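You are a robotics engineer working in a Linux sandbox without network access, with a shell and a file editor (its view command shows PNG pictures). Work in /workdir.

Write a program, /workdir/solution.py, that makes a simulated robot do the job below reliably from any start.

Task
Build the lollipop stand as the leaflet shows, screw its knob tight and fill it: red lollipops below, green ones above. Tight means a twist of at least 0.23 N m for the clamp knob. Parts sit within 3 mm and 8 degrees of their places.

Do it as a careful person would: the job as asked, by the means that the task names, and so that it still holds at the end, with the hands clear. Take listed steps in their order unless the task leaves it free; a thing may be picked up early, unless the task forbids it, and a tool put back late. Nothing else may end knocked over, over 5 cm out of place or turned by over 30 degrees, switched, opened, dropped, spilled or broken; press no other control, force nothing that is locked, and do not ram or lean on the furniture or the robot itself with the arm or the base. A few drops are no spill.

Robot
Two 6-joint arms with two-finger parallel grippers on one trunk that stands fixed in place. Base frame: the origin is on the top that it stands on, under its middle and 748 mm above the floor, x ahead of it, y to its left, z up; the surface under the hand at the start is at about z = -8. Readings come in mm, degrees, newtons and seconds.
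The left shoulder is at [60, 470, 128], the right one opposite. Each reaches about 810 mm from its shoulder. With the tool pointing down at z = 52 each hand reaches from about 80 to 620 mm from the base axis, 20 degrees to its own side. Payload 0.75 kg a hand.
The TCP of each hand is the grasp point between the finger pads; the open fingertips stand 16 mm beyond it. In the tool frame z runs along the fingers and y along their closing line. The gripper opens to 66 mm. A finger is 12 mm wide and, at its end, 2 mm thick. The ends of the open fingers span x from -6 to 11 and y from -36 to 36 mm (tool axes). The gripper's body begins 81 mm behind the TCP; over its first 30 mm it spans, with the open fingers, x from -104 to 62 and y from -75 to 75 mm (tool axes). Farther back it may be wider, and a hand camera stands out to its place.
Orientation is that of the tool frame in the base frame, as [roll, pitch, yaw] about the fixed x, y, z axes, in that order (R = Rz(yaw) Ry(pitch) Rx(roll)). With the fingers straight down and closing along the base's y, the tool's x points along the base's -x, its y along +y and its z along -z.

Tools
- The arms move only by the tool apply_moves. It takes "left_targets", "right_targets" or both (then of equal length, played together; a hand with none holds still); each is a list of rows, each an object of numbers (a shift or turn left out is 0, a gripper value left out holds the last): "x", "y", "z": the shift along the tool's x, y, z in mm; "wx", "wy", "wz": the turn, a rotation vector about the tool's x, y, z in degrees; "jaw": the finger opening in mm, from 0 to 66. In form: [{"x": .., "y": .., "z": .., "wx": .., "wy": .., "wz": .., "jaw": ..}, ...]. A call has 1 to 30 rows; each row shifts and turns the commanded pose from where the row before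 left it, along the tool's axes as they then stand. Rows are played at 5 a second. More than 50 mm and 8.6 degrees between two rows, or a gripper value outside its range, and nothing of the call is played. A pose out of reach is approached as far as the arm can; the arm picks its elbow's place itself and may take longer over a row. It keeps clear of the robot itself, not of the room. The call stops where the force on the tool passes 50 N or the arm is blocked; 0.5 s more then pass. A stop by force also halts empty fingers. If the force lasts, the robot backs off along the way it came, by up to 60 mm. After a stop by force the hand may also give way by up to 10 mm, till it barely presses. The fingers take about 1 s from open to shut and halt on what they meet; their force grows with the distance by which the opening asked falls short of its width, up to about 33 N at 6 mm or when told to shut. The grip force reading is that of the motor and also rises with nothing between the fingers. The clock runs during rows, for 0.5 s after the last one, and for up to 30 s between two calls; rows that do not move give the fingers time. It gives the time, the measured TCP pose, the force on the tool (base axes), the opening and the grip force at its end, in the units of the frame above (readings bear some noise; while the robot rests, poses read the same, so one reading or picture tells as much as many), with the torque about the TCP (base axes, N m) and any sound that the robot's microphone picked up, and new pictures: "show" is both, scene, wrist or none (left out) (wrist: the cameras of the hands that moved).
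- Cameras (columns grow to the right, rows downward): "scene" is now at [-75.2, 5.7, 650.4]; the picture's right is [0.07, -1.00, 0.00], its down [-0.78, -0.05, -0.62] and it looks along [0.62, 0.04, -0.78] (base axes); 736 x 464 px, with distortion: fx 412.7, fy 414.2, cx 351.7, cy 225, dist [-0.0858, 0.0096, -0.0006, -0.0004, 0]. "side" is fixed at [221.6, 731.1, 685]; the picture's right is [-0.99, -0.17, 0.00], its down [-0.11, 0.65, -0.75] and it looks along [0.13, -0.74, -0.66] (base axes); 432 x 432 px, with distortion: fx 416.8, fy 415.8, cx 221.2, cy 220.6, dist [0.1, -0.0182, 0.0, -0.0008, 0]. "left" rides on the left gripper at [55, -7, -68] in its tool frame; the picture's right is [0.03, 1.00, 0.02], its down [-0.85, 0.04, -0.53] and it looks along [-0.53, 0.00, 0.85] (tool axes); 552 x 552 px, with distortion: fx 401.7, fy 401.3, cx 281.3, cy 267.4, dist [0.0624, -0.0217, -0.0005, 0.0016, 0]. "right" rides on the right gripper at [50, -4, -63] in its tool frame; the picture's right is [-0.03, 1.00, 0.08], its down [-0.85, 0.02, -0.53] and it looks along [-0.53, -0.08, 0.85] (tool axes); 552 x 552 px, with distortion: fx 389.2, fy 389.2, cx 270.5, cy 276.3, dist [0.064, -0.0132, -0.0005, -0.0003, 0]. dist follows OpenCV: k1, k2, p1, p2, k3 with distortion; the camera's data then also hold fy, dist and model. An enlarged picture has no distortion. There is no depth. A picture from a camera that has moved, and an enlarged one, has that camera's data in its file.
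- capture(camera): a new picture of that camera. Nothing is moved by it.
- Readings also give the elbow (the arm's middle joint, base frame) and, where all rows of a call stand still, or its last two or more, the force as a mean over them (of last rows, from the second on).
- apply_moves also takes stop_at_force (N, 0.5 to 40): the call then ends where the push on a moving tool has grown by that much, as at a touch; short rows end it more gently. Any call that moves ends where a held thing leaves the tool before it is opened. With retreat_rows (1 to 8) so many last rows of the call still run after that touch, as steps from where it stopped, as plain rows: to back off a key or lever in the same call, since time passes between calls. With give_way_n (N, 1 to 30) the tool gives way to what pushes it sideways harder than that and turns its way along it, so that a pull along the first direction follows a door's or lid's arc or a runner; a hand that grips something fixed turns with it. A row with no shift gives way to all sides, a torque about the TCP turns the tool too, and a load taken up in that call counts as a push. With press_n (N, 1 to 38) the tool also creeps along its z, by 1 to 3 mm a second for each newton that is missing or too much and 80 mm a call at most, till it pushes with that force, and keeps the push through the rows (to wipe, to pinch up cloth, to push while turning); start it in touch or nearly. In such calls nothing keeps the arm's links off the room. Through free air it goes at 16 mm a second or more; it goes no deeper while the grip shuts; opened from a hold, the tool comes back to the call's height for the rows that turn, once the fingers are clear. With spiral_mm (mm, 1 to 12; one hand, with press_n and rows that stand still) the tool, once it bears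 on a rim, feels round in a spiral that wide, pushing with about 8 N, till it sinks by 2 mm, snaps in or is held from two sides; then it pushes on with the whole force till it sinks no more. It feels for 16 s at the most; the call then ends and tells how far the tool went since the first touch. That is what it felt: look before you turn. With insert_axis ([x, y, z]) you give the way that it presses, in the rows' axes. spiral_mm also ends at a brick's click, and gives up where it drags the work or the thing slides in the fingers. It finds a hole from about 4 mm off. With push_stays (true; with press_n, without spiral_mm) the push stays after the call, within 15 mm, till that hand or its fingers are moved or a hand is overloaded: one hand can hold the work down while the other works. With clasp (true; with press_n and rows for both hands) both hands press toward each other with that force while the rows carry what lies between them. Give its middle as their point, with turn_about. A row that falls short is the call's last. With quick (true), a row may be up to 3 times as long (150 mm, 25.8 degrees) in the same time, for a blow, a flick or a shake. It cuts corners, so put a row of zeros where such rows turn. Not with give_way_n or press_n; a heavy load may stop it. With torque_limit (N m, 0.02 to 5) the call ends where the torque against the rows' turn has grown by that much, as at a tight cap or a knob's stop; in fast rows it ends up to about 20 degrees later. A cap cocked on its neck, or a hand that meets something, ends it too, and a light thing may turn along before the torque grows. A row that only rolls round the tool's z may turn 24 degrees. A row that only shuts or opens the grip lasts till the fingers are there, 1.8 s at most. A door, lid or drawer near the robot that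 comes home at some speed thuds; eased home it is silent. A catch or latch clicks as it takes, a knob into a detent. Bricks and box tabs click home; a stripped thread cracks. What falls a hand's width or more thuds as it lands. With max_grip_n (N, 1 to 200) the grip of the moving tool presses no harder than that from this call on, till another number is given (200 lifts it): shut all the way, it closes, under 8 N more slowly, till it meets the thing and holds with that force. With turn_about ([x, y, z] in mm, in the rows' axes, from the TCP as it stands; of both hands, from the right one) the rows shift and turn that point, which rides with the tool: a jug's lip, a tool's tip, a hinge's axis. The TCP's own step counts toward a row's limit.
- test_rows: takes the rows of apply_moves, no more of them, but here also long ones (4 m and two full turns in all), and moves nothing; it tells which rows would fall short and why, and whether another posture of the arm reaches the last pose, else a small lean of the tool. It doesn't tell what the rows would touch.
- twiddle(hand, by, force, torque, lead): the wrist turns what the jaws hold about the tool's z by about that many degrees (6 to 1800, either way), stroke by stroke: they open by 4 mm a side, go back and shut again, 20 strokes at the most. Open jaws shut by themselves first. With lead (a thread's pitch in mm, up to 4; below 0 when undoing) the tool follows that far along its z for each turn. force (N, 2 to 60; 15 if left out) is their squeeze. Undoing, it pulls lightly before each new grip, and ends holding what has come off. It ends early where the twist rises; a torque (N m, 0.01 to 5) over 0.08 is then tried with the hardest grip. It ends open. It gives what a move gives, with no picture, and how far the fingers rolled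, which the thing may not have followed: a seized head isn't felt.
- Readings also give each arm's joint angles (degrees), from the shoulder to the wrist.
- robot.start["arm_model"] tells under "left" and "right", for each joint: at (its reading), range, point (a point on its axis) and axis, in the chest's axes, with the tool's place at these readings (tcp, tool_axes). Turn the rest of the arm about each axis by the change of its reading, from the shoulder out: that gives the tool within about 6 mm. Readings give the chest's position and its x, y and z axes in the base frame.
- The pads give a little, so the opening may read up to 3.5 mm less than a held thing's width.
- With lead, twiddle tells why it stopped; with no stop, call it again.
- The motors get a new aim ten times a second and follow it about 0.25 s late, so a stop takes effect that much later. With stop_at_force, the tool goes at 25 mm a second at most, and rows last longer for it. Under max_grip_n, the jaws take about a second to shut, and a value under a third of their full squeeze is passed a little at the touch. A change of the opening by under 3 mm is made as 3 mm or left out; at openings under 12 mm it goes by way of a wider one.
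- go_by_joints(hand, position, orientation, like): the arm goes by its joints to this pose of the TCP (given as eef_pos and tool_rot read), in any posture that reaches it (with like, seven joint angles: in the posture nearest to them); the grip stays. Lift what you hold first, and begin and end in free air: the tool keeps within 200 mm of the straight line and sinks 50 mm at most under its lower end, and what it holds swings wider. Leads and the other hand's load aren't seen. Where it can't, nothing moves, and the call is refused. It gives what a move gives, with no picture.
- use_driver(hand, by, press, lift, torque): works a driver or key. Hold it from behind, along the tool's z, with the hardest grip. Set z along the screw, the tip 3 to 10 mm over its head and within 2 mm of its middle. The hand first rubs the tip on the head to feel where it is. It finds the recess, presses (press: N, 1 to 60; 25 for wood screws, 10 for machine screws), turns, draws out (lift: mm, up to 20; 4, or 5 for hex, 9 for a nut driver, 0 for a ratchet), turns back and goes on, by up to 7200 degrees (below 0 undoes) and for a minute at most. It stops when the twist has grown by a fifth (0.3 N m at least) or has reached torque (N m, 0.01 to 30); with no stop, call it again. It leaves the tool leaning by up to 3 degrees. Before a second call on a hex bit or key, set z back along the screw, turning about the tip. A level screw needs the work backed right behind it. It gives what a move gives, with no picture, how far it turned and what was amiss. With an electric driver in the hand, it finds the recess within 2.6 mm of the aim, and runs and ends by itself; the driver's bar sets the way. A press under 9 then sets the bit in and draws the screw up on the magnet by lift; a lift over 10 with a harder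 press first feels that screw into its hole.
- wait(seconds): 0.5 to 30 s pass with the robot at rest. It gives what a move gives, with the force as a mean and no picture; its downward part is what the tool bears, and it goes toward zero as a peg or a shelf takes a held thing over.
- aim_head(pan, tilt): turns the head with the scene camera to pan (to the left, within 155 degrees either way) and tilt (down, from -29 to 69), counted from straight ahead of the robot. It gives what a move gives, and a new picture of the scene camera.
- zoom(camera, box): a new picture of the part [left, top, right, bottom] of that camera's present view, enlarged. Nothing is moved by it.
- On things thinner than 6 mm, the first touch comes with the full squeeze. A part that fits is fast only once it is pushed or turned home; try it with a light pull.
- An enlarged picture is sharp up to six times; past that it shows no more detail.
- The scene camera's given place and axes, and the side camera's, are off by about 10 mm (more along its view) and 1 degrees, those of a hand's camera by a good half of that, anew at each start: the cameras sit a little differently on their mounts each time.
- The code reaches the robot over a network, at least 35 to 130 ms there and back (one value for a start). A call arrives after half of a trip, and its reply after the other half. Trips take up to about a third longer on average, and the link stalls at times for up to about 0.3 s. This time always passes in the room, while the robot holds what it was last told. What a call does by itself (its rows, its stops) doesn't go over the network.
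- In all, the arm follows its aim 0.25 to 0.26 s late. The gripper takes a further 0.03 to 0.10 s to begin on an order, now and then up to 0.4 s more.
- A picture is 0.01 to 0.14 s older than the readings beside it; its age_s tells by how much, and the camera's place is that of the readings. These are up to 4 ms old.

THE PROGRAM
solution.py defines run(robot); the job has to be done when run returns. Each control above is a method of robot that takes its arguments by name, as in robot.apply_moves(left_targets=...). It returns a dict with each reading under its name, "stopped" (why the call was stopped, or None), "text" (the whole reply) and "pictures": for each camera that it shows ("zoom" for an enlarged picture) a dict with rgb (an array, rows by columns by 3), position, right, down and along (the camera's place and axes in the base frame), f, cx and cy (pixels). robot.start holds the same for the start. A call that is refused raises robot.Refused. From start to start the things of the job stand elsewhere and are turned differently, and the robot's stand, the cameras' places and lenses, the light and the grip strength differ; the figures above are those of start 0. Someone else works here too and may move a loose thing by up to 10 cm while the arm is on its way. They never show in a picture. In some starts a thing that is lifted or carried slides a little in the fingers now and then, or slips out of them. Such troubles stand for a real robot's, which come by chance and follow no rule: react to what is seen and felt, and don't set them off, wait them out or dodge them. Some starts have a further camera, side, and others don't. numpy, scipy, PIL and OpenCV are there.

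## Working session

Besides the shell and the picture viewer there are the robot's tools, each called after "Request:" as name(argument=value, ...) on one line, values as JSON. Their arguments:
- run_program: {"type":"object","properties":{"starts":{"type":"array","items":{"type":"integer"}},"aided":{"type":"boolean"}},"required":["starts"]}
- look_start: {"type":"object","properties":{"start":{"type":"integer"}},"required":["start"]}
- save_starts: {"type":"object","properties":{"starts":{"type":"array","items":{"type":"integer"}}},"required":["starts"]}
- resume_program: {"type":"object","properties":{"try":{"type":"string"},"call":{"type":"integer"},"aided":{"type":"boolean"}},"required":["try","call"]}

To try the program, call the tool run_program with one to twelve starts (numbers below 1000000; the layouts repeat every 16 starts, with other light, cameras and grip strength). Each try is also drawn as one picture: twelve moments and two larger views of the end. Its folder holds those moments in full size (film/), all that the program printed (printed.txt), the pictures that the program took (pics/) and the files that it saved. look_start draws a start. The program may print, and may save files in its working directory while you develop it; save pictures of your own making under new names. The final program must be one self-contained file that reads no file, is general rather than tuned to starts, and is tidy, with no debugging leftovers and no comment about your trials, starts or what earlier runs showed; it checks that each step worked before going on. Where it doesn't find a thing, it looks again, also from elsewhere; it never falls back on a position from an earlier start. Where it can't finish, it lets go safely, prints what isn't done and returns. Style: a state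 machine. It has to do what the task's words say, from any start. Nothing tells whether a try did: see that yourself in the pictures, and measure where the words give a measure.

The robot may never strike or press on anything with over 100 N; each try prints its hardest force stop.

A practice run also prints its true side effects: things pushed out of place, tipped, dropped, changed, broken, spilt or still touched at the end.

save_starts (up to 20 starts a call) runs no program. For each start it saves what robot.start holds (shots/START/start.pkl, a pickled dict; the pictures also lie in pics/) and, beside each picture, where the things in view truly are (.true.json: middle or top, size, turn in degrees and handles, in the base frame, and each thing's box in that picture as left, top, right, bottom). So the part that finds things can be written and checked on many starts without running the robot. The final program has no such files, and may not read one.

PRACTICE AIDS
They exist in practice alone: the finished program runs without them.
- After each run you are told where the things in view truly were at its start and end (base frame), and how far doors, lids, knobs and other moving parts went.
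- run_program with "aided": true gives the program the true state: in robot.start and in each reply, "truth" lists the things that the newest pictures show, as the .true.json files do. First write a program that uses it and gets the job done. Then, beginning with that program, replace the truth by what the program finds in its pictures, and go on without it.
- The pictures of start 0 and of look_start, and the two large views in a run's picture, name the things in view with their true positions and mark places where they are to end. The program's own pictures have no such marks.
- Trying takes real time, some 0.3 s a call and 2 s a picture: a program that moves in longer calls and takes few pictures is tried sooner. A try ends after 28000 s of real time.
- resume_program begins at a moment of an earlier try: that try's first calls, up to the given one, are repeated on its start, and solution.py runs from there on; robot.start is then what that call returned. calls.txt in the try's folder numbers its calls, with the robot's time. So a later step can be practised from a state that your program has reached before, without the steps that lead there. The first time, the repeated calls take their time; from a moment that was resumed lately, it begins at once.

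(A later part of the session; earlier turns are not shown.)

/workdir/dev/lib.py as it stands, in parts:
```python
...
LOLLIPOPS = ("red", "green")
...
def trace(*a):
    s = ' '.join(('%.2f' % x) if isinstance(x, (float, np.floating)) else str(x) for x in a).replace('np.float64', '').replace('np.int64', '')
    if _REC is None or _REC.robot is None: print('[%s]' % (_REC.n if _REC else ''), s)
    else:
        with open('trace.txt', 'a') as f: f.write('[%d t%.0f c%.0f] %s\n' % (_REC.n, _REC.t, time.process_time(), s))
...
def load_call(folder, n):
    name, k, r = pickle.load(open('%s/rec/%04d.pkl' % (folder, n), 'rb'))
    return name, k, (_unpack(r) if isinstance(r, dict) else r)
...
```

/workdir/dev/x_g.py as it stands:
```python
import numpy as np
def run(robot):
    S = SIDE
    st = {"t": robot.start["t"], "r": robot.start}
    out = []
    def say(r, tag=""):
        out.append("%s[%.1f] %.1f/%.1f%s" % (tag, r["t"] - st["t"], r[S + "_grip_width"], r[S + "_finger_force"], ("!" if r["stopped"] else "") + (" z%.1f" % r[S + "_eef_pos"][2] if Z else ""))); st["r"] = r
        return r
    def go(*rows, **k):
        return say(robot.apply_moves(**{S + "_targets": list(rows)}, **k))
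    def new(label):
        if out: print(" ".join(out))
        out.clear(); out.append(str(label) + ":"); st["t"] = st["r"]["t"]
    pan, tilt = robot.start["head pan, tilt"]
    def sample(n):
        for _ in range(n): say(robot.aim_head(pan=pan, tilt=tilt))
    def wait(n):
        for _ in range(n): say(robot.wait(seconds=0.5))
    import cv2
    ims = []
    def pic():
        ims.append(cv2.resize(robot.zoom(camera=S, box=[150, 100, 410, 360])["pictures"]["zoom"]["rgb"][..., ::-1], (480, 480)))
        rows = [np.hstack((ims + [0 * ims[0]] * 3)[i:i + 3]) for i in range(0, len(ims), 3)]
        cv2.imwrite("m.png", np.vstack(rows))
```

View /workdir/runs/051_start119/m.png

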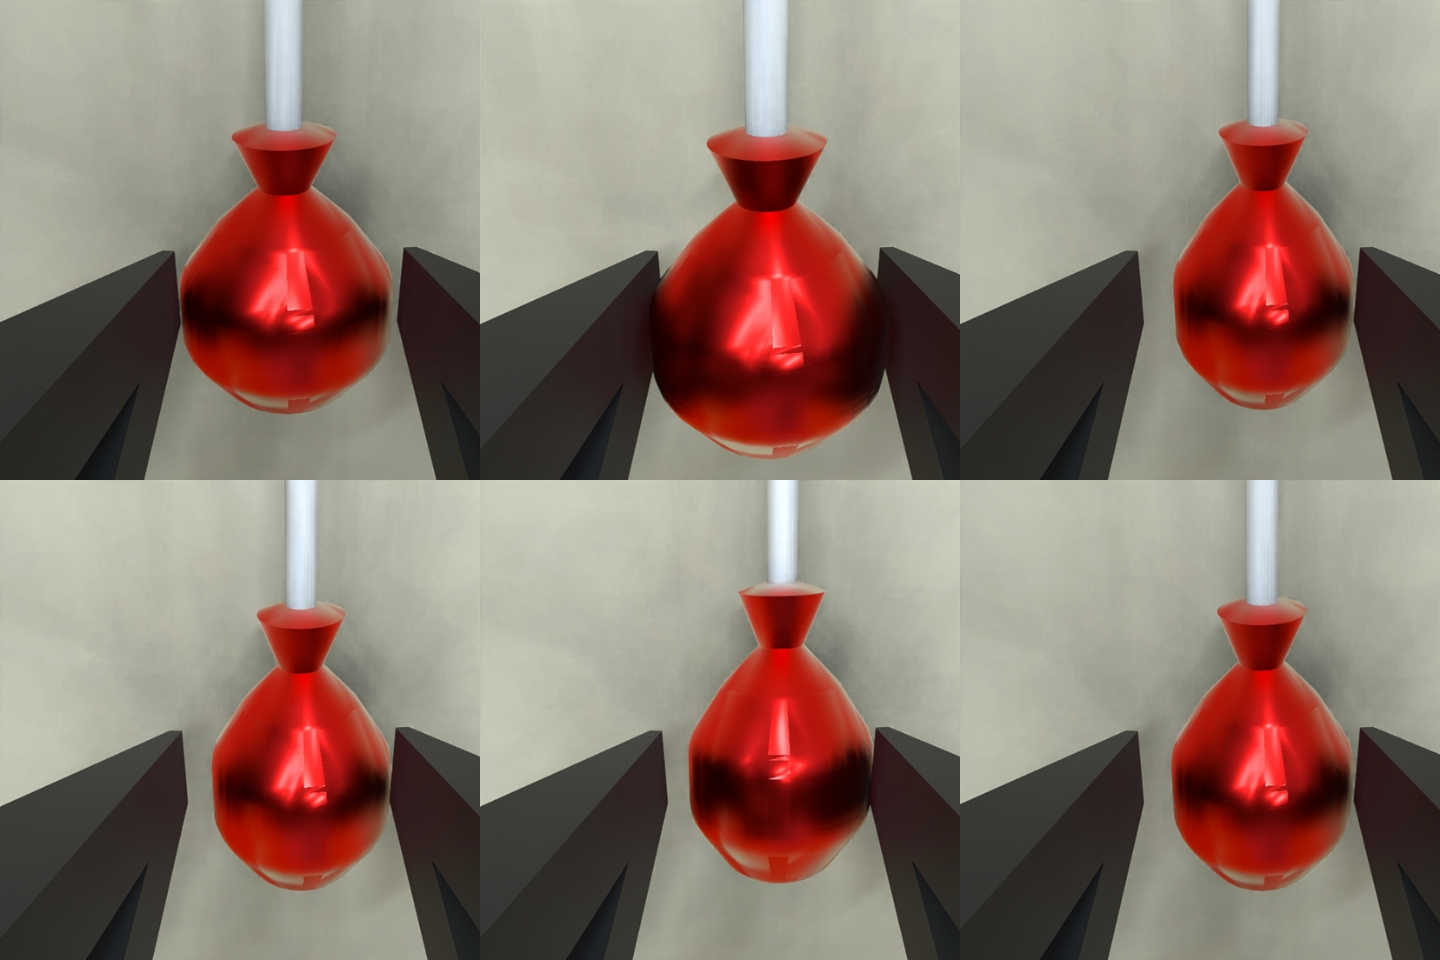

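```bash
cd /workdir/dev; grep -A16 "042_start119\|042_start162" /tmp/holds.txt | cut -c1-100 | head -30; (echo 'SIDE="right"; Z=0'; cat x_g.py; cat <<'E'
    for pre, cap, n in ((29, 1, 14), (33, 1, 10), (44, 1, 10), (29, 3, 10)):
        res = []
        for k in range(n):
            a = robot.apply_moves(right_targets=[{"jaw": pre}], max_grip_n=cap)
            r = robot.apply_moves(right_targets=[{"jaw": 0}], max_grip_n=cap)
            res.append("[%.1f]%.1f/%.1f" % (r["t"] - a["t"], r[S + "_grip_width"], r[S + "_finger_force"]))
        print(pre, cap, *res)
E
) > ../solution.py
```

```text
== /workdir/runs/042_start119
155 red l 25.6 dur 2.0 0.7/0.8 -25.6/19.1!
194 red r 25.1 dur 1.7 2.1/0.4 -0.5/2.2 -0.5/2.1 -0.5/3.3 -0.5/2.3 -0.5/2.7
232 green l 25.9 dur 2.5 0.2/2.1 0.4/2.3 0.1/1.9 0.1/2.1 0.1/1.7 0.1/1.5 0.1/1.3
269 green l 26.1 dur 1.8 1.8/1.2 1.6/1.0 1.6/0.6 1.6/0.6 1.6/1.2 1.6/1.1
888 red r 25.6 dur 1.9 -0.6/2.2 -0.6/2.3 -0.6/1.8 -0.6/2.6 -0.6/2.4 -0.6/2.3 -0.6/2.4 -0.6/2.9 -0.6/
939 red l 25.1 dur 1.2 0.4/3.2 0.3/3.4 0.3/3.0 0.3/2.9 0.3/3.0 0.3/2.6 0.3/2.9 0.3/2.5
988 red l 25.9 dur 1.8 0.2/8.0 -1.1/2.7 -1.1/2.7 -1.1/2.8 -1.1/2.7 -1.1/2.6
1016 red r 25.1 dur 2.7 -2.0/2.3 -1.6/2.9 -1.6/2.6 -1.6/3.0 -1.6/2.6 -1.6/3.6 -1.6/3.1 -1.7/2.9 -1.8
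1072 red l 25.9 dur 1.9 0.5/2.0 0.4/1.4 0.4/1.5 0.4/1.7 0.4/1.4 0.4/1.5 0.4/1.5 0.4/1.4 0.4/1.9
1126 green r 25.6 dur 2.0 -0.6/3.1 -0.6/2.6 -0.8/2.5 -0.8/2.6 -0.8/2.4 -0.8/1.8 -0.8/2.0 -0.8/2.7 -0
1192 green l 25.6 dur 2.5 -1.9/8.1 -4.0/2.8 -4.2/2.5 -4.2/2.4 -4.2/2.7 -4.2/2.4 -4.2/2.8 -4.2/3.1 -4
1245 green r 25.1 dur 2.0 0.6/2.4 0.5/2.2 0.5/2.0 0.5/2.4 0.5/2.3 -25.1/0.0!
1282 green l 25.1 dur 1.8 2.6/0.4
1309 green r 25.6 dur 2.0 -0.5/2.3 -0.5/2.2 -0.5/2.0 -0.5/2.1 -0.5/2.5 -0.5/1.6 -0.5/2.4 -0.5/1.5 -0
1402 green l 25.6 dur 2.0 -0.2/2.2 -0.4/1.7 -0.4/1.7 -0.4/1.6 -0.4/1.6 -0.4/1.4 -0.4/1.4 -0.4/2.0 -0
== /workdir/runs/042_start15
--
== /workdir/runs/042_start162
158 red r 26.1 dur 1.9 -0.5/2.1 -0.5/1.8 -0.5/1.6 -0.5/1.6 -0.5/1.7
711 red r 26.1 dur 2.0 -0.6/2.5 -0.6/2.0 -0.6/2.2 -0.6/2.2 -0.6/2.1 -0.6/2.0 -0.6/2.0 -0.6/2.3 -0.6/
773 red l 26.1 dur 1.4 -0.6/2.3 -0.6/2.3 -0.6/2.2 -0.6/2.5 -0.6/2.1 -0.6/1.9 -0.6/1.8 -0.6/2.5 -0.6/
838 red l 26.4 dur 2.5 -2.0/2.0 -1.8/2.8 -1.8/3.2 -1.8/2.7 -1.8/2.9 -1.8/3.7 -1.8/3.4 -1.8/2.9 -1.8/
928 red r 26.1 dur 1.9 -0.2/1.2 -0.2/0.9 -0.2/1.7 -0.3/1.0 -0.3/1.1 -0.3/1.0 -0.3/0.9 -0.3/0.7 -0.3/
984 green r 25.6 dur 2.0 1.0/2.4 1.0/2.1 1.0/2.6 1.0/2.5 1.0/2.9 1.0/2.6 1.0/2.5 0.8/1.7 0.8/2.1 0.8
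1076 green l 25.6 dur 1.7 2.3/1.3 -1.0/0.8 -0.7/2.3 -0.7/2.3 -0.7/2.1 -0.7/2.9 -0.7/2.3 -0.7/2.3 -0.
1121 green r 26.1 dur 2.5 -3.5/1.1 -5.3/2.0 -5.3/2.7 -5.3/2.8 -5.3/3.4 -5.3/2.1 -5.3/2.8 -5.3/2.9 -5
1177 green r 26.4 dur 1.7 1.7/1.0 -0.2/2.4 -0.2/2.3 -0.3/1.8 -0.3/2.0 -0.3/1.9
1205 green l 25.6 dur 1.7 2.5/0.4 -0.8/3.1 -0.8/2.7 -0.8/3.1 -0.8/3.1 -0.8/2.6 -0.8/3.3 -0.8/3.0 -0.
== /workdir/runs/042_start164
```

Request:
resume_program(try="047_start119", call=151, aided=true)

```text
start 119: the program ran to its end; ended at 303 s after 88 calls; force stops 0; side effects: ls red broken; ls red is still touched; picture: runs/052_start119/film.png
truly, at the start (base frame, mm): large tier middle [157.0, 258.0, 9.0], turned 68.0 degrees; small tier middle [284.0, -103.0, 9.0], turned -99.0 degrees; spacer sleeve middle [307.0, -244.0, 16.0], turned 158.0 degrees; red lollipop middle [404.0, 244.0, 22.0], turned -49.0 degrees; green lollipop middle [359.0, 86.0, 3.0], turned 37.0 degrees; green lollipop middle [369.0, 479.0, 3.0], turned -77.0 degrees; red lollipop middle [464.0, 319.0, 3.0], turned -117.0 degrees; green lollipop middle [86.0, -43.0, 3.0], turned 24.0 degrees; red lollipop middle [371.0, 66.0, 9.0], turned -73.0 degrees; green lollipop middle [392.0, -253.0, 3.0], turned 154.0 degrees; red lollipop middle [263.0, -352.0, 3.0], turned -124.0 degrees; clamp knob middle [193.0, -109.0, 9.0], turned 174.0 degrees; lollipop stand foot middle [277.0, 44.0, 74.0], turned -124.0 degrees; lollipop holder middle [415.0, -163.0, 18.0], turned -70.0 degrees; lollipop holder middle [374.0, 254.0, 14.0], turned -85.0 degrees; leaflet middle [634.0, 155.0, 133.0], turned -81.0 degrees
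truly, at the end (base frame, mm): large tier middle [157.0, 258.0, 9.0], turned 68.0 degrees; small tier middle [284.0, -103.0, 9.0], turned -99.0 degrees; spacer sleeve middle [307.0, -244.0, 16.0], turned 158.0 degrees; red lollipop middle [404.0, 244.0, 22.0], turned -49.0 degrees; green lollipop middle [359.0, 86.0, 3.0], turned 37.0 degrees; green lollipop middle [369.0, 479.0, 3.0], turned -77.0 degrees; red lollipop middle [464.0, 319.0, 3.0], turned -117.0 degrees; green lollipop middle [86.0, -43.0, 3.0], turned 24.0 degrees; red lollipop middle [371.0, 66.0, 9.0], turned -73.0 degrees; green lollipop middle [392.0, -253.0, 3.0], turned 154.0 degrees; red lollipop middle [261.0, -353.0, 3.0], turned -123.0 degrees; clamp knob middle [193.0, -109.0, 9.0], turned 174.0 degrees; lollipop holder middle [415.0, -163.0, 18.0], turned -70.0 degrees; lollipop holder middle [374.0, 254.0, 14.0], turned -85.0 degrees; lollipop stand foot middle [277.0, 44.0, 74.0], turned -124.0 degrees
29 1 [1.5]24.3/1.9 [1.2]24.1/2.5 [1.1]24.6/7.2 [1.8]23.0/3.5 [1.2]23.7/2.1 [1.4]22.6/2.6 [1.8]22.2/3.0 [1.2]22.8/1.6 [2.0]20.8/2.8 [1.2]22.1/1.0 [1.4]22.2/0.7 [1.2]22.4/0.6 [2.1]20.5/2.8 [1.7]20.2/3.2
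33 1 [1.6]20.8/2.2 [1.6]20.5/2.3 [1.6]20.5/3.2 [1.8]20.7/2.3 [1.6]20.5/3.2 [1.6]20.8/2.5 [1.6]21.2/1.4 [1.6]20.8/2.5 [1.5]20.5/2.7 [1.6]20.5/3.5
44 1 [2.4]21.1/1.7 [2.4]20.7/2.3 [2.3]20.5/3.1 [2.8]20.4/1.4 [2.4]20.4/3.1 [3.0]20.2/3.4 [2.9]19.1/7.6 [2.2]20.4/0.8 [2.6]19.8/10.3 [2.4]20.2/0.7
29 3 [1.4]19.8/2.5 [1.4]19.6/2.8 [2.0]18.9/2.6 [1.4]19.8/2.8 [1.3]19.5/2.4 [2.2]18.5/2.8 [2.1]18.5/3.0 [1.4]18.5/3.4 [2.1]18.1/3.2 [1.4]18.2/3.6
```

```bash
cd /workdir/dev; (echo 'SIDE="right"; Z=1'; cat x_g.py | sed 's/150, 100, 410, 360/100, 150, 460, 510/'; cat <<'E'
    new("go"); go(*[{"x": 8.3}] * 4); go({"z": 2}, {"z": 2}); go({"jaw": 18}); pic()
    new("cap5"); go({"jaw": 0}, max_grip_n=5); wait(2); pic()
    go({"z": -8}, {"z": -8}); pic()
    new("cap12"); go({"jaw": 0}, max_grip_n=12); wait(2); pic()
    new("full"); go({"jaw": 0}, max_grip_n=200); wait(2); pic()
    go({"z": 7}, {"z": 7}); go({"jaw": 18}); pic()
    new("")
E
) > ../solution.py
```

```text
(no output)
```

Request:
resume_program(try="047_start119", call=151, aided=true)

```text
start 119: the program ran to its end; ended at 200 s after 21 calls; force stops 0; side effects: ls red broken; picture: runs/053_start119/film.png
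truly, at the start (base frame, mm): large tier middle [157.0, 258.0, 9.0], turned 68.0 degrees; small tier middle [284.0, -103.0, 9.0], turned -99.0 degrees; spacer sleeve middle [307.0, -244.0, 16.0], turned 158.0 degrees; red lollipop middle [404.0, 244.0, 22.0], turned -49.0 degrees; green lollipop middle [359.0, 86.0, 3.0], turned 37.0 degrees; green lollipop middle [369.0, 479.0, 3.0], turned -77.0 degrees; red lollipop middle [464.0, 319.0, 3.0], turned -117.0 degrees; green lollipop middle [86.0, -43.0, 3.0], turned 24.0 degrees; red lollipop middle [371.0, 66.0, 9.0], turned -73.0 degrees; green lollipop middle [392.0, -253.0, 3.0], turned 154.0 degrees; red lollipop middle [263.0, -352.0, 3.0], turned -124.0 degrees; clamp knob middle [193.0, -109.0, 9.0], turned 174.0 degrees; lollipop stand foot middle [277.0, 44.0, 74.0], turned -124.0 degrees; lollipop holder middle [415.0, -163.0, 18.0], turned -70.0 degrees; lollipop holder middle [374.0, 254.0, 14.0], turned -85.0 degrees; leaflet middle [634.0, 155.0, 133.0], turned -81.0 degrees
truly, at the end (base frame, mm): large tier middle [157.0, 258.0, 9.0], turned 68.0 degrees; small tier middle [284.0, -103.0, 9.0], turned -99.0 degrees; spacer sleeve middle [307.0, -244.0, 16.0], turned 158.0 degrees; red lollipop middle [404.0, 244.0, 22.0], turned -49.0 degrees; green lollipop middle [359.0, 86.0, 3.0], turned 37.0 degrees; green lollipop middle [369.0, 479.0, 3.0], turned -77.0 degrees; red lollipop middle [464.0, 319.0, 3.0], turned -117.0 degrees; green lollipop middle [86.0, -43.0, 3.0], turned 24.0 degrees; red lollipop middle [371.0, 66.0, 9.0], turned -73.0 degrees; green lollipop middle [392.0, -253.0, 3.0], turned 154.0 degrees; red lollipop middle [264.0, -355.0, 3.0], turned -125.0 degrees;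 clamp knob middle [193.0, -109.0, 9.0], turned 174.0 degrees; lollipop holder middle [415.0, -163.0, 18.0], turned -70.0 degrees; lollipop stand foot middle [277.0, 44.0, 74.0], turned -124.0 degrees; lollipop holder middle [374.0, 254.0, 14.0], turned -85.0 degrees
go: [1.4] 43.9/0.1 z11.6 [2.4] 43.4/0.0 z11.1 [3.6] 19.8/4.6 z11.0
cap5: [5.7] 19.8/4.6 z11.0 [6.8] 19.8/4.2 z11.0 [7.8] 19.8/4.6 z11.0 [9.6] 2.3/32.6 z21.9
cap12: [1.4] 1.6/14.0 z22.2 [2.5] 1.6/14.1 z22.2 [3.6] 1.6/14.9 z22.2
full: [1.4] 1.4/32.5 z22.2 [2.5] 1.4/33.0 z22.2 [3.5] 1.4/33.1 z22.2 [4.7] 1.4/32.9 z15.7 [6.5] 18.5/0.0 z15.7
```

View /workdir/runs/053_start119/m.png

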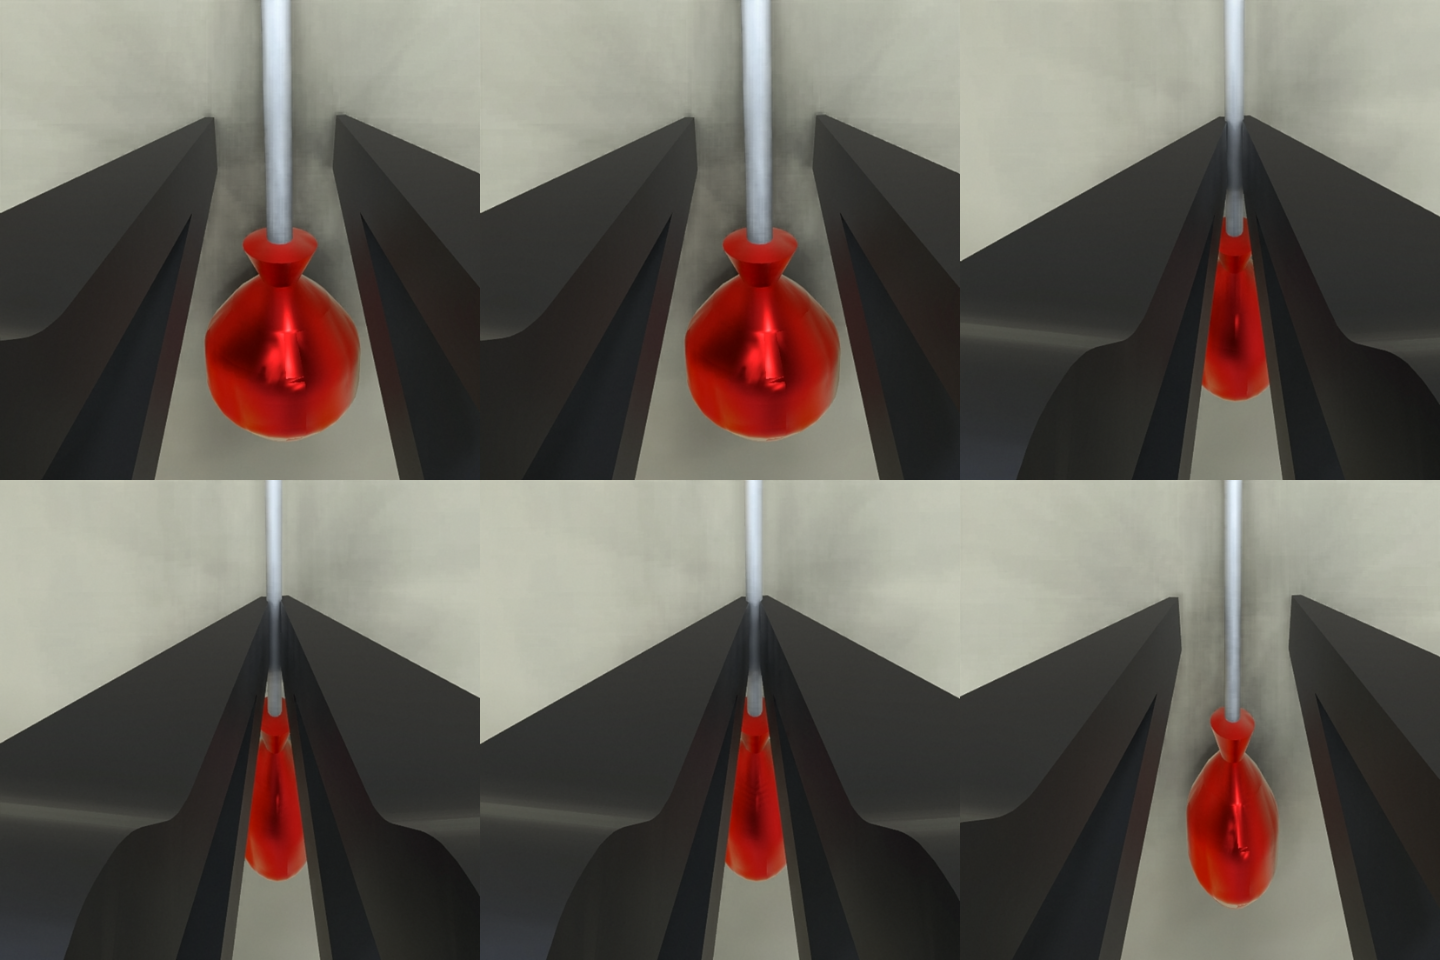

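```bash
cd /workdir/dev; (echo 'SIDE="right"; Z=0'; cat x_g.py; cat <<'E'
    new("up"); go(*[{"z": -10}] * 5)
    for cap in (200, 3):
      for d in (-0.3, -0.45, -0.6, -0.9, -1.1, -1.4, -1.6, -2.1, -2.6, -3.4, -3.6, 0.6, 1.1, 1.6, 2.4):
        new((cap, d)); w = go({"jaw": 36}, max_grip_n=cap); w = go({"jaw": 30})[S + "_grip_width"]
        go({"jaw": w + d}); go({"z": -2}, {"z": 2}); go({"z": -2}, {"z": 2})
    new("")
E
) > ../solution.py
```

```text
(no output)
```

Request:
resume_program(try="047_start119", call=151, aided=true)

```text
start 119: the program ran to its end; ended at 323 s after 151 calls; force stops 0; side effects: none; picture: runs/054_start119/film.png
truly, at the start (base frame, mm): large tier middle [157.0, 258.0, 9.0], turned 68.0 degrees; small tier middle [284.0, -103.0, 9.0], turned -99.0 degrees; spacer sleeve middle [307.0, -244.0, 16.0], turned 158.0 degrees; red lollipop middle [404.0, 244.0, 22.0], turned -49.0 degrees; green lollipop middle [359.0, 86.0, 3.0], turned 37.0 degrees; green lollipop middle [369.0, 479.0, 3.0], turned -77.0 degrees; red lollipop middle [464.0, 319.0, 3.0], turned -117.0 degrees; green lollipop middle [86.0, -43.0, 3.0], turned 24.0 degrees; red lollipop middle [371.0, 66.0, 9.0], turned -73.0 degrees; green lollipop middle [392.0, -253.0, 3.0], turned 154.0 degrees; red lollipop middle [263.0, -352.0, 3.0], turned -124.0 degrees; clamp knob middle [193.0, -109.0, 9.0], turned 174.0 degrees; lollipop stand foot middle [277.0, 44.0, 74.0], turned -124.0 degrees; lollipop holder middle [415.0, -163.0, 18.0], turned -70.0 degrees; lollipop holder middle [374.0, 254.0, 14.0], turned -85.0 degrees; leaflet middle [634.0, 155.0, 133.0], turned -81.0 degrees
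truly, at the end (base frame, mm): large tier middle [157.0, 258.0, 9.0], turned 68.0 degrees; small tier middle [284.0, -103.0, 9.0], turned -99.0 degrees; spacer sleeve middle [307.0, -244.0, 16.0], turned 158.0 degrees; red lollipop middle [404.0, 244.0, 22.0], turned -49.0 degrees; green lollipop middle [359.0, 86.0, 3.0], turned 37.0 degrees; green lollipop middle [369.0, 479.0, 3.0], turned -77.0 degrees; red lollipop middle [464.0, 319.0, 3.0], turned -117.0 degrees; green lollipop middle [86.0, -43.0, 3.0], turned 24.0 degrees; red lollipop middle [371.0, 66.0, 9.0], turned -73.0 degrees; green lollipop middle [392.0, -253.0, 3.0], turned 154.0 degrees; red lollipop middle [263.0, -352.0, 3.0], turned -124.0 degrees; clamp knob middle [193.0, -109.0, 9.0], turned 174.0 degrees; lollipop holder middle [415.0, -163.0, 18.0], turned -70.0 degrees; lollipop holder middle [374.0, 254.0, 14.0], turned -85.0 degrees; lollipop stand foot middle [277.0, 44.0, 74.0], turned -124.0 degrees
.0] 36.0/0.0 [2.0] 30.0/0.1 [2.8] 30.0/0.1 [3.8] 30.0/0.0 [4.8] 30.0/0.1
(200, -0.6): [1.4] 36.0/0.1 [2.4] 30.0/0.0 [3.2] 30.0/0.0 [4.2] 30.0/0.0 [5.1] 30.0/0.0
(200, -0.9): [1.0] 36.0/0.1 [2.0] 30.0/0.1 [2.8] 30.0/0.0 [3.8] 30.0/0.0 [4.8] 30.0/0.0
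(200, -1.1): [1.0] 36.0/0.0 [2.0] 30.0/0.1 [2.7] 30.0/0.1 [3.7] 30.0/0.1 [4.7] 30.0/0.1
(200, -1.4): [1.0] 36.0/0.0 [2.0] 30.0/0.0 [2.8] 30.0/0.2 [3.8] 30.0/0.1 [4.8] 30.0/0.0
(200, -1.6): [1.0] 36.0/0.1 [1.9] 30.0/0.0 [2.7] 30.0/0.1 [3.7] 30.0/0.1 [4.7] 30.0/0.0
(200, -2.1): [0.8] 36.0/0.1 [1.6] 30.0/0.2 [2.4] 27.0/0.0 [3.4] 27.0/0.1 [4.3] 27.0/0.0
(200, -2.6): [1.0] 36.0/0.1 [1.8] 30.0/0.1 [2.6] 27.0/0.1 [3.6] 27.0/0.0 [4.6] 27.0/0.1
(200, -3.4): [1.0] 36.0/0.0 [2.0] 30.0/0.1 [3.2] 27.0/0.1 [4.2] 27.0/0.1 [5.2] 27.0/0.0
(200, -3.6): [1.0] 36.0/0.1 [2.0] 30.0/0.0 [2.8] 26.0/0.0 [3.8] 26.0/0.1 [4.8] 26.0/0.0
(200, 0.6): [1.0] 36.0/0.1 [1.9] 30.0/0.0 [2.7] 30.0/0.0 [3.7] 30.0/0.0 [4.7] 30.0/0.1
(200, 1.1): [0.8] 36.0/0.1 [1.8] 30.0/0.0 [2.6] 30.0/0.0 [3.5] 30.0/0.0 [4.5] 30.0/0.0
(200, 1.6): [1.0] 36.0/0.1 [2.0] 30.0/0.0 [2.8] 30.0/0.0 [3.8] 30.0/0.0 [4.8] 30.0/0.0
(200, 2.4): [1.0] 36.0/0.1 [2.0] 30.0/0.1 [3.2] 33.0/0.2 [4.2] 33.0/0.0 [5.2] 33.0/0.1
(3, -0.3): [0.8] 36.0/0.0 [1.8] 30.0/0.1 [2.6] 30.0/0.0 [3.6] 30.0/0.2 [4.6] 30.0/0.0
(3, -0.45): [1.0] 36.0/0.0 [1.9] 29.0/0.1 [2.7] 29.0/0.1 [3.7] 29.0/0.0 [4.7] 29.0/0.1
(3, -0.6): [1.0] 36.0/0.1 [2.0] 29.0/0.1 [2.8] 29.0/0.0 [3.7] 29.0/0.0 [4.7] 29.0/0.0
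(3, -0.9): [1.0] 36.0/0.0 [2.0] 29.0/0.1 [2.8] 29.0/0.0 [3.8] 29.0/0.0 [4.8] 29.0/0.0
(3, -1.1): [1.0] 36.0/0.1 [1.9] 29.0/0.0 [2.7] 29.0/0.0 [3.7] 29.0/0.0 [4.7] 29.0/0.0
(3, -1.4): [1.0] 36.0/0.0 [2.0] 29.0/0.2 [3.3] 26.3/0.8 [4.3] 27.9/0.0 [5.2] 27.9/0.0
(3, -1.6): [1.0] 36.0/0.0 [2.0] 30.2/0.0 [3.4] 29.2/0.1 [4.4] 29.2/0.0 [5.4] 29.2/0.0
(3, -2.1): [1.0] 36.1/0.1 [2.2] 29.2/0.1 [3.5] 26.3/0.0 [4.4] 26.3/0.0 [5.4] 26.3/0.1
(3, -2.6): [1.0] 36.1/0.0 [1.8] 29.2/0.1 [2.6] 25.2/0.1 [3.6] 25.2/0.0 [4.6] 25.2/0.0
(3, -3.4): [1.0] 36.1/0.1 [1.9] 29.2/0.1 [3.2] 24.6/0.0 [4.2] 24.6/0.1 [5.2] 24.6/0.0
(3, -3.6): [1.0] 35.6/0.0 [2.0] 28.6/0.0 [2.8] 24.6/0.0 [3.8] 24.6/0.1 [4.7] 24.6/0.1
(3, 0.6): [1.0] 35.6/0.0 [2.0] 28.6/0.0 [2.8] 28.6/0.1 [3.8] 28.6/0.1 [4.8] 28.6/0.0
(3, 1.1): [1.0] 35.6/0.0 [2.0] 28.6/0.1 [2.7] 28.6/0.1 [3.7] 28.6/0.1 [4.7] 28.6/0.0
(3, 1.6): [0.8] 35.6/0.0 [1.6] 28.6/0.1 [2.4] 28.6/0.0 [3.4] 28.6/0.0 [4.4] 28.6/0.1
(3, 2.4): [1.0] 35.6/0.0 [1.9] 28.6/0.0 [3.2] 31.6/0.1 [4.2] 31.6/0.0 [5.2] 31.6/0.1
```

```bash
cd /workdir/dev; cat >> x_g.py <<'E'
    def gap():
        im = robot.capture(camera=S)["pictures"][S]["rgb"].astype(float)
        row = im[258:262].mean(0); v = row.max(1); c = 283
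        lo = np.median(np.r_[v[c - 150:c - 60].min(), v[c + 60:c + 150].min()])
        th = 105
        l = 150 + np.argmin(v[150:c - 10] > th); l += np.argmax(v[l:c] > th)
        r = 420 - np.argmin(v[420:c + 10:-1] > th); r -= np.argmax(v[r:c:-1] > th)
        l -= (v[l] - th) / max(v[l] - v[l - 1], 1); r += (v[r] - th) / max(v[r] - v[r + 1], 1)
        return r - l
E
(echo 'SIDE="right"; Z=0'; cat x_g.py; cat <<'E'
    new("up"); go(*[{"z": -10}] * 5, *[{"y": 10}] * 5)
    a = gap(); go({"jaw": 20}); b = gap(); w0 = st["r"][S + "_grip_width"]
    cv2.imwrite("a.png", robot.capture(camera=S)["pictures"][S]["rgb"][..., ::-1])
    mm = lambda g: w0 + (g - b) / (a - b) * (43.9 - w0)
    for cap, to, n in ((3, 0, 24), (200, 20, 8)):
        go({"jaw": 44}); new((cap, to)); go({"z": 3, "jaw": to}, max_grip_n=cap)
        out.append(" ".join("%.1f" % mm(gap()) for _ in range(n))); wait(1)
    new("")
E
) > ../solution.py
```

```text
(no output)
```

Request:
resume_program(try="047_start119", call=151, aided=true)

```text
start 119: the program ran to its end; ended at 191 s after 43 calls; force stops 0; side effects: none; picture: runs/055_start119/film.png
truly, at the start (base frame, mm): large tier middle [157.0, 258.0, 9.0], turned 68.0 degrees; small tier middle [284.0, -103.0, 9.0], turned -99.0 degrees; spacer sleeve middle [307.0, -244.0, 16.0], turned 158.0 degrees; red lollipop middle [404.0, 244.0, 22.0], turned -49.0 degrees; green lollipop middle [359.0, 86.0, 3.0], turned 37.0 degrees; green lollipop middle [369.0, 479.0, 3.0], turned -77.0 degrees; red lollipop middle [464.0, 319.0, 3.0], turned -117.0 degrees; green lollipop middle [86.0, -43.0, 3.0], turned 24.0 degrees; red lollipop middle [371.0, 66.0, 9.0], turned -73.0 degrees; green lollipop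 middle [392.0, -253.0, 3.0], turned 154.0 degrees; red lollipop middle [263.0, -352.0, 3.0], turned -124.0 degrees; clamp knob middle [193.0, -109.0, 9.0], turned 174.0 degrees; lollipop stand foot middle [277.0, 44.0, 74.0], turned -124.0 degrees; lollipop holder middle [415.0, -163.0, 18.0], turned -70.0 degrees; lollipop holder middle [374.0, 254.0, 14.0], turned -85.0 degrees; leaflet middle [634.0, 155.0, 133.0], turned -81.0 degrees
truly, at the end (base frame, mm): large tier middle [157.0, 258.0, 9.0], turned 68.0 degrees; small tier middle [284.0, -103.0, 9.0], turned -99.0 degrees; spacer sleeve middle [307.0, -244.0, 16.0], turned 158.0 degrees; red lollipop middle [404.0, 244.0, 22.0], turned -49.0 degrees; green lollipop middle [359.0, 86.0, 3.0], turned 37.0 degrees; green lollipop middle [369.0, 479.0, 3.0], turned -77.0 degrees; red lollipop middle [464.0, 319.0, 3.0], turned -117.0 degrees; green lollipop middle [86.0, -43.0, 3.0], turned 24.0 degrees; red lollipop middle [371.0, 66.0, 9.0], turned -73.0 degrees; green lollipop middle [392.0, -253.0, 3.0], turned 154.0 degrees; red lollipop middle [263.0, -352.0, 3.0], turned -124.0 degrees; clamp knob middle [193.0, -109.0, 9.0], turned 174.0 degrees; lollipop holder middle [415.0, -163.0, 18.0], turned -70.0 degrees; lollipop stand foot middle [277.0, 44.0, 74.0], turned -124.0 degrees; lollipop holder middle [374.0, 254.0, 14.0], turned -85.0 degrees
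up: [2.6] 43.9/0.1 [3.9] 20.0/0.0 [5.7] 43.9/0.0
(3, 0): [0.9] 32.0/0.1 32.0 31.3 28.9 28.9 26.0 26.0 23.0 22.9 20.1 19.9 19.6 17.0 17.0 14.0 14.0 11.2 10.9 21.6 15.6 13.4 17.4 18.5 19.8 15.8 [4.1] 0.0/6.8 [5.5] 43.9/0.1
(200, 20): [1.2] 20.0/0.1 20.1 20.0 20.1 20.0 20.0 20.0 20.0 20.0 [3.0] 20.0/0.1
```

```bash
cd /workdir/dev; cat > t52.py <<'E'
import glob,re,sys,lib
from lib import *
res=[]
for f in sys.argv[1:]:
    f='/workdir/runs/'+f; kind=None
    for l in open(f+'/trace.txt'):
        n=int(l.split()[0][1:])
        if '] plan ' in l: kind=l.split('] plan ')[1].split()[0]
        if '] grip ' in l and kind in LOLLIPOPS:
            width=float(l.split()[-2])
            if width<15: continue
            _,k,r=load_call(f,n); s='right' if 'right_targets' in k else 'left'
            r0=load_call(f,n-1)[2]; r1=load_call(f,n+1)[2]; asked=k[s+'_targets'][0]['jaw']; st=r0[s+'_grip_width']
            aim=st+round(asked-st)
            res.append((aim-asked, f[-8:], n, 'dur %.1f'%(r['t']-r0['t']), ' '.join('%.1f/%.1f%s'%(x[s+'_grip_width']-aim,x[s+'_finger_force'],'!' if x['stopped'] else '') for x in (r,r1))))
for r in sorted(res): print('%.2f'%r[0],*r[1:])
E
export OMP_NUM_THREADS=1; python3 t52.py $(cd ../runs; ls -d 046_*)
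```

```text
-0.50 start179 1316 dur 1.2 2.2/10.6 2.1/10.0
-0.47 start179 1134 dur 1.0 1.4/4.1 1.4/4.3
-0.44 start119 454 dur 1.2 0.8/4.2 0.8/3.8
-0.44 start163 1143 dur 0.9 -0.4/27.7 -1.4/24.6!
-0.43 start148 798 dur 1.2 1.6/4.7 1.4/4.0
-0.42 start162 1071 dur 1.0 0.8/2.5 0.8/2.3
-0.42 start148 664 dur 1.1 0.4/3.3 0.4/2.8!
-0.40 start119 218 dur 1.2 1.5/3.5 1.5/4.1
-0.40 start166 160 dur 1.0 1.0/12.4 1.3/7.3
-0.40 start166 1282 dur 1.2 1.0/6.2 -0.5/28.7!
-0.40 start166 1102 dur 1.5 0.2/4.1 -0.8/27.5!
-0.34 start162 706 dur 1.0 1.0/2.2 1.0/3.3
-0.34 start174 941 dur 1.0 1.0/3.3 1.0/3.7
-0.32 start162 1048 dur 0.9 -0.0/0.4 19.9/0.0
-0.31 _start15 850 dur 1.2 0.6/1.8 0.3/0.0
-0.31 start162 932 dur 1.0 0.1/0.1 20.0/0.0
-0.31 start179 782 dur 1.0 1.8/5.5 1.8/5.0
-0.27 start179 916 dur 1.1 1.4/4.4 1.4/4.8
-0.22 start163 160 dur 1.1 1.3/7.9 1.1/7.9
-0.21 start162 1028 dur 1.0 0.2/0.0 20.1/0.0
-0.18 start174 1201 dur 1.2 0.3/1.0 -0.0/0.5
-0.18 start148 901 dur 1.0 0.0/0.2 20.0/0.0
-0.18 start148 1024 dur 1.1 0.0/0.0 20.0/0.1
-0.18 start163 841 dur 1.0 0.7/6.1 0.5/5.1
-0.17 start174 246 dur 1.0 0.0/0.0 10.5/0.2
-0.17 start174 1115 dur 1.1 0.0/0.0 20.0/0.1
-0.14 start119 150 dur 1.0 1.1/2.7 1.1/2.9
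-0.12 start162 160 dur 1.1 1.4/4.4 1.2/3.7
-0.12 start174 192 dur 1.2 0.0/0.1 20.0/0.0
-0.11 start179 947 dur 1.0 1.6/5.6 1.6/5.2
-0.10 start166 840 dur 1.5 1.0/8.7 1.0/6.7
-0.08 start163 896 dur 1.0 0.6/10.9 0.2/1.4!
-0.04 start162 821 dur 1.0 0.6/1.9 0.6/0.9
-0.01 start179 1375 dur 1.3 1.5/5.1 1.5/5.0
0.00 start166 1041 dur 1.0 0.2/11.8 0.9/6.0
0.00 start166 1162 dur 1.1 0.6/6.6 0.9/7.0
0.00 start166 1222 dur 1.0 0.6/12.1 -1.2/27.3!
0.03 start179 1252 dur 1.2 1.2/3.6 1.2/3.9
0.05 start163 1027 dur 1.7 1.5/8.6 1.5/8.7
0.06 start162 980 dur 0.9 0.0/0.0 19.9/0.1
0.06 start162 765 dur 0.9 -1.0/3.7 -1.0/3.7
0.08 start148 743 dur 1.1 0.4/2.8 0.4/3.7
0.09 _start15 825 dur 1.2 -0.1/0.1 20.0/0.0
0.09 start163 958 dur 1.6 1.7/10.0 1.7/10.0
0.10 start148 929 dur 1.0 0.0/0.1 10.5/0.0
0.10 start148 874 dur 1.0 0.0/0.1 11.0/0.1
0.12 start174 1033 dur 1.8 0.5/5.4 0.5/5.1
0.12 start174 221 dur 1.0 0.0/0.0 19.0/0.0
0.13 start148 1053 dur 1.2 0.1/0.0 10.0/0.1
0.16 start166 983 dur 1.7 1.2/9.8 1.2/8.6
0.19 start179 1052 dur 1.0 -0.1/0.0 19.0/0.1
0.23 _start15 802 dur 1.0 -0.1/0.0 17.6/0.0
0.23 start179 840 dur 1.2 0.6/5.4 0.6/5.7
0.29 start179 1077 dur 1.2 0.1/0.2 19.0/0.1
0.33 start174 1142 dur 1.0 0.0/0.0 9.0/0.0
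0.36 _start15 779 dur 1.0 -1.4/27.2 -0.8/0.1!
0.36 start179 1200 dur 1.7 1.3/7.2 1.3/7.6
0.36 start166 930 dur 1.5 0.7/10.6 0.7/9.6
0.36 start166 771 dur 1.6 1.0/7.8 1.0/7.7
0.39 start162 1109 dur 1.2 -0.0/0.0 19.0/0.0
0.40 start179 161 dur 1.7 1.3/10.1 1.3/9.6
0.42 start174 1008 dur 1.5 0.2/5.2 -0.3/0.1!
0.43 start179 1102 dur 1.2 0.2/5.6 0.2/5.3
0.45 start163 811 dur 1.5 0.9/9.6 0.9/9.8
0.46 start119 183 dur 1.1 0.6/6.5 0.2/4.7
0.48 start162 954 dur 0.9 -0.9/0.1 19.1/0.0
0.48 start162 1004 dur 1.1 -0.8/0.1 19.1/0.0
0.49 start174 1090 dur 1.2 0.0/0.1 19.0/0.0
0.49 start174 1224 dur 1.0 0.0/0.6 19.0/0.1
0.49 start174 1245 dur 1.0 0.0/0.1 16.0/0.1
0.49 start174 1180 dur 1.3 0.0/0.0 19.0/0.0
```

```bash
cd /workdir/dev; (echo 'SIDE="right"; Z=0'; cat x_g.py; cat <<'E'
    W = 25.7
    def w(): return st["r"][S + "_grip_width"]
    def quiet(*rows): st["r"] = robot.apply_moves(right_targets=list(rows)); st["t"] = st["r"]["t"]
    go({"jaw": 38}, max_grip_n=200)
    for k in range(14):
        new("steps"); quiet({"jaw": W + 4.5})
        for i in range(6):
            r = go({"jaw": w() - 2.15})
            if r[S + "_finger_force"] > 2: break
            quiet({"jaw": W + 7.5 - i}); quiet({"jaw": W + 3.5 - i})
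        go({"z": -6}, {"z": -6}); go({"z": 6}, {"z": 6})
        quiet({"jaw": 38})
    new("")
E
) > ../solution.py
```

```text
(no output)
```

Request:
resume_program(try="047_start119", call=151, aided=true)

```text
start 119: the program ran to its end; ended at 467 s after 268 calls; force stops 0; side effects: none; picture: runs/056_start119/film.png
truly, at the start (base frame, mm): large tier middle [157.0, 258.0, 9.0], turned 68.0 degrees; small tier middle [284.0, -103.0, 9.0], turned -99.0 degrees; spacer sleeve middle [307.0, -244.0, 16.0], turned 158.0 degrees; red lollipop middle [404.0, 244.0, 22.0], turned -49.0 degrees; green lollipop middle [359.0, 86.0, 3.0], turned 37.0 degrees; green lollipop middle [369.0, 479.0, 3.0], turned -77.0 degrees; red lollipop middle [464.0, 319.0, 3.0], turned -117.0 degrees; green lollipop middle [86.0, -43.0, 3.0], turned 24.0 degrees; red lollipop middle [371.0, 66.0, 9.0], turned -73.0 degrees; green lollipop middle [392.0, -253.0, 3.0], turned 154.0 degrees; red lollipop middle [263.0, -352.0, 3.0], turned -124.0 degrees; clamp knob middle [193.0, -109.0, 9.0], turned 174.0 degrees; lollipop stand foot middle [277.0, 44.0, 74.0], turned -124.0 degrees; lollipop holder middle [415.0, -163.0, 18.0], turned -70.0 degrees; lollipop holder middle [374.0, 254.0, 14.0], turned -85.0 degrees; leaflet middle [634.0, 155.0, 133.0], turned -81.0 degrees
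truly, at the end (base frame, mm): large tier middle [157.0, 258.0, 9.0], turned 68.0 degrees; small tier middle [284.0, -103.0, 9.0], turned -99.0 degrees; spacer sleeve middle [307.0, -244.0, 16.0], turned 158.0 degrees; red lollipop middle [404.0, 244.0, 22.0], turned -49.0 degrees; green lollipop middle [359.0, 86.0, 3.0], turned 37.0 degrees; green lollipop middle [369.0, 479.0, 3.0], turned -77.0 degrees; red lollipop middle [464.0, 319.0, 3.0], turned -117.0 degrees; green lollipop middle [86.0, -43.0, 3.0], turned 24.0 degrees; red lollipop middle [371.0, 66.0, 9.0], turned -73.0 degrees; green lollipop middle [392.0, -253.0, 3.0], turned 154.0 degrees; red lollipop middle [275.0, -347.0, 7.0], turned -131.0 degrees; clamp knob middle [193.0, -109.0, 9.0], turned 174.0 degrees; lollipop holder middle [415.0, -163.0, 18.0], turned -70.0 degrees; lollipop stand foot middle [277.0, 44.0, 74.0], turned -124.0 degrees; lollipop holder middle [374.0, 254.0, 14.0], turned -85.0 degrees
[1.0] 38.0/0.0
steps: [0.8] 27.0/0.1 [1.2] 26.3/0.4 [0.8] 25.6/1.3 [1.5] 25.2/2.2! [2.5] 25.1/1.7 [3.4] 25.1/2.1
steps: [1.3] 27.0/0.1 [0.8] 26.3/0.8 [1.3] 25.7/1.2 [1.5] 25.2/1.8! [0.8] 24.4/4.1 [1.8] 24.4/3.9 [2.8] 24.4/3.4
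steps: [0.8] 27.6/0.1 [1.3] 26.7/0.6 [0.8] 25.9/1.1 [1.6] 24.7/3.1! [2.6] 24.7/3.2 [3.6] 24.7/2.6
steps: [1.3] 27.7/0.1 [1.2] 25.9/0.5 [1.3] 25.4/1.2 [1.5] 25.0/2.5! [2.5] 25.0/1.8 [3.4] 25.0/2.5
steps: [0.8] 27.0/0.2 [1.3] 26.1/0.8 [1.3] 25.5/1.3 [1.6] 25.1/2.3! [2.6] 25.1/2.2 [3.6] 25.1/1.3
steps: [1.4] 27.0/0.1 [1.3] 26.1/0.1 [1.3] 25.4/0.5 [1.3] 24.7/1.5 [1.7] 24.4/1.6! [1.0] 23.7/3.6 [2.0] 23.7/3.8 [3.0] 23.7/4.1
steps: [1.3] 27.7/0.2 [1.3] 25.7/0.1 [1.3] 24.7/0.0 [1.3] 23.9/0.7 [0.8] 23.4/1.6 [1.7] 23.1/2.5! [2.6] 23.1/2.1 [3.6] 23.1/2.4
steps: [0.8] 27.0/0.1 [1.3] 26.1/0.1 [1.2] 25.1/0.0 [1.3] 24.1/0.0 [0.8] 23.1/0.0 [1.3] 22.4/0.2 [1.1] 24.3/0.0 [2.1] 24.3/0.1
steps: [0.8] 27.3/0.0 [1.3] 26.3/0.1 [1.3] 25.4/0.0 [0.8] 24.3/0.0 [0.8] 23.3/0.0 [1.3] 22.4/0.0 [1.0] 24.4/0.1 [2.0] 24.4/0.3
steps: [1.3] 27.4/0.0 [1.3] 26.4/0.1 [1.3] 25.4/0.1 [1.3] 24.4/0.2 [1.2] 23.7/0.7 [1.3] 23.0/1.9 [1.0] 24.1/0.1 [2.0] 24.2/0.5
steps: [1.3] 27.0/0.0 [1.3] 26.1/0.0 [1.3] 25.1/0.1 [0.8] 24.1/0.2 [0.8] 23.1/0.1 [1.4] 22.1/0.0 [1.0] 24.1/0.1 [2.0] 24.1/0.0
steps: [0.8] 27.0/0.1 [1.3] 26.1/0.0 [1.2] 25.1/0.0 [1.3] 24.1/0.0 [0.8] 23.1/0.2 [1.3] 22.1/0.0 [0.9] 24.1/0.0 [1.9] 24.3/0.2
steps: [1.3] 27.2/0.0 [0.8] 26.3/0.1 [0.8] 25.2/0.1 [1.3] 24.2/0.2 [0.8] 23.1/0.0 [1.3] 22.2/0.1 [1.0] 24.2/0.1 [2.0] 24.2/0.1
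steps: [0.8] 27.2/0.3 [0.8] 26.3/0.0 [1.3] 25.2/0.1 [0.8] 24.2/0.1 [1.3] 23.1/0.1 [0.8] 22.2/0.2 [1.0] 24.2/0.1 [2.0] 24.3/0.2
```

```bash
cd /workdir/dev; grep -i "stop" ../runs/056_start119/calls.txt | head -3 | cut -c1-400; sed -i 's/> 2: break/> 2.5 + k \/\/ 4: break/; s/range(14)/range(12)/; s/^        return r$/        if r["stopped"] and r["stopped"] not in st: st[r["stopped"]] = print(r["stopped"])\n        return r/; s/W = 25.7/W = 23.0/' ../solution.py; tail -14 ../solution.py
```

```text
        return r - l
    W = 23.0
    def w(): return st["r"][S + "_grip_width"]
    def quiet(*rows): st["r"] = robot.apply_moves(right_targets=list(rows)); st["t"] = st["r"]["t"]
    go({"jaw": 38}, max_grip_n=200)
    for k in range(12):
        new("steps"); quiet({"jaw": W + 4.5})
        for i in range(6):
            r = go({"jaw": w() - 2.15})
            if r[S + "_finger_force"] > 2.5 + k // 4: break
            quiet({"jaw": W + 7.5 - i}); quiet({"jaw": W + 3.5 - i})
        go({"z": -6}, {"z": -6}); go({"z": 6}, {"z": 6})
        quiet({"jaw": 38})
    new("")
```

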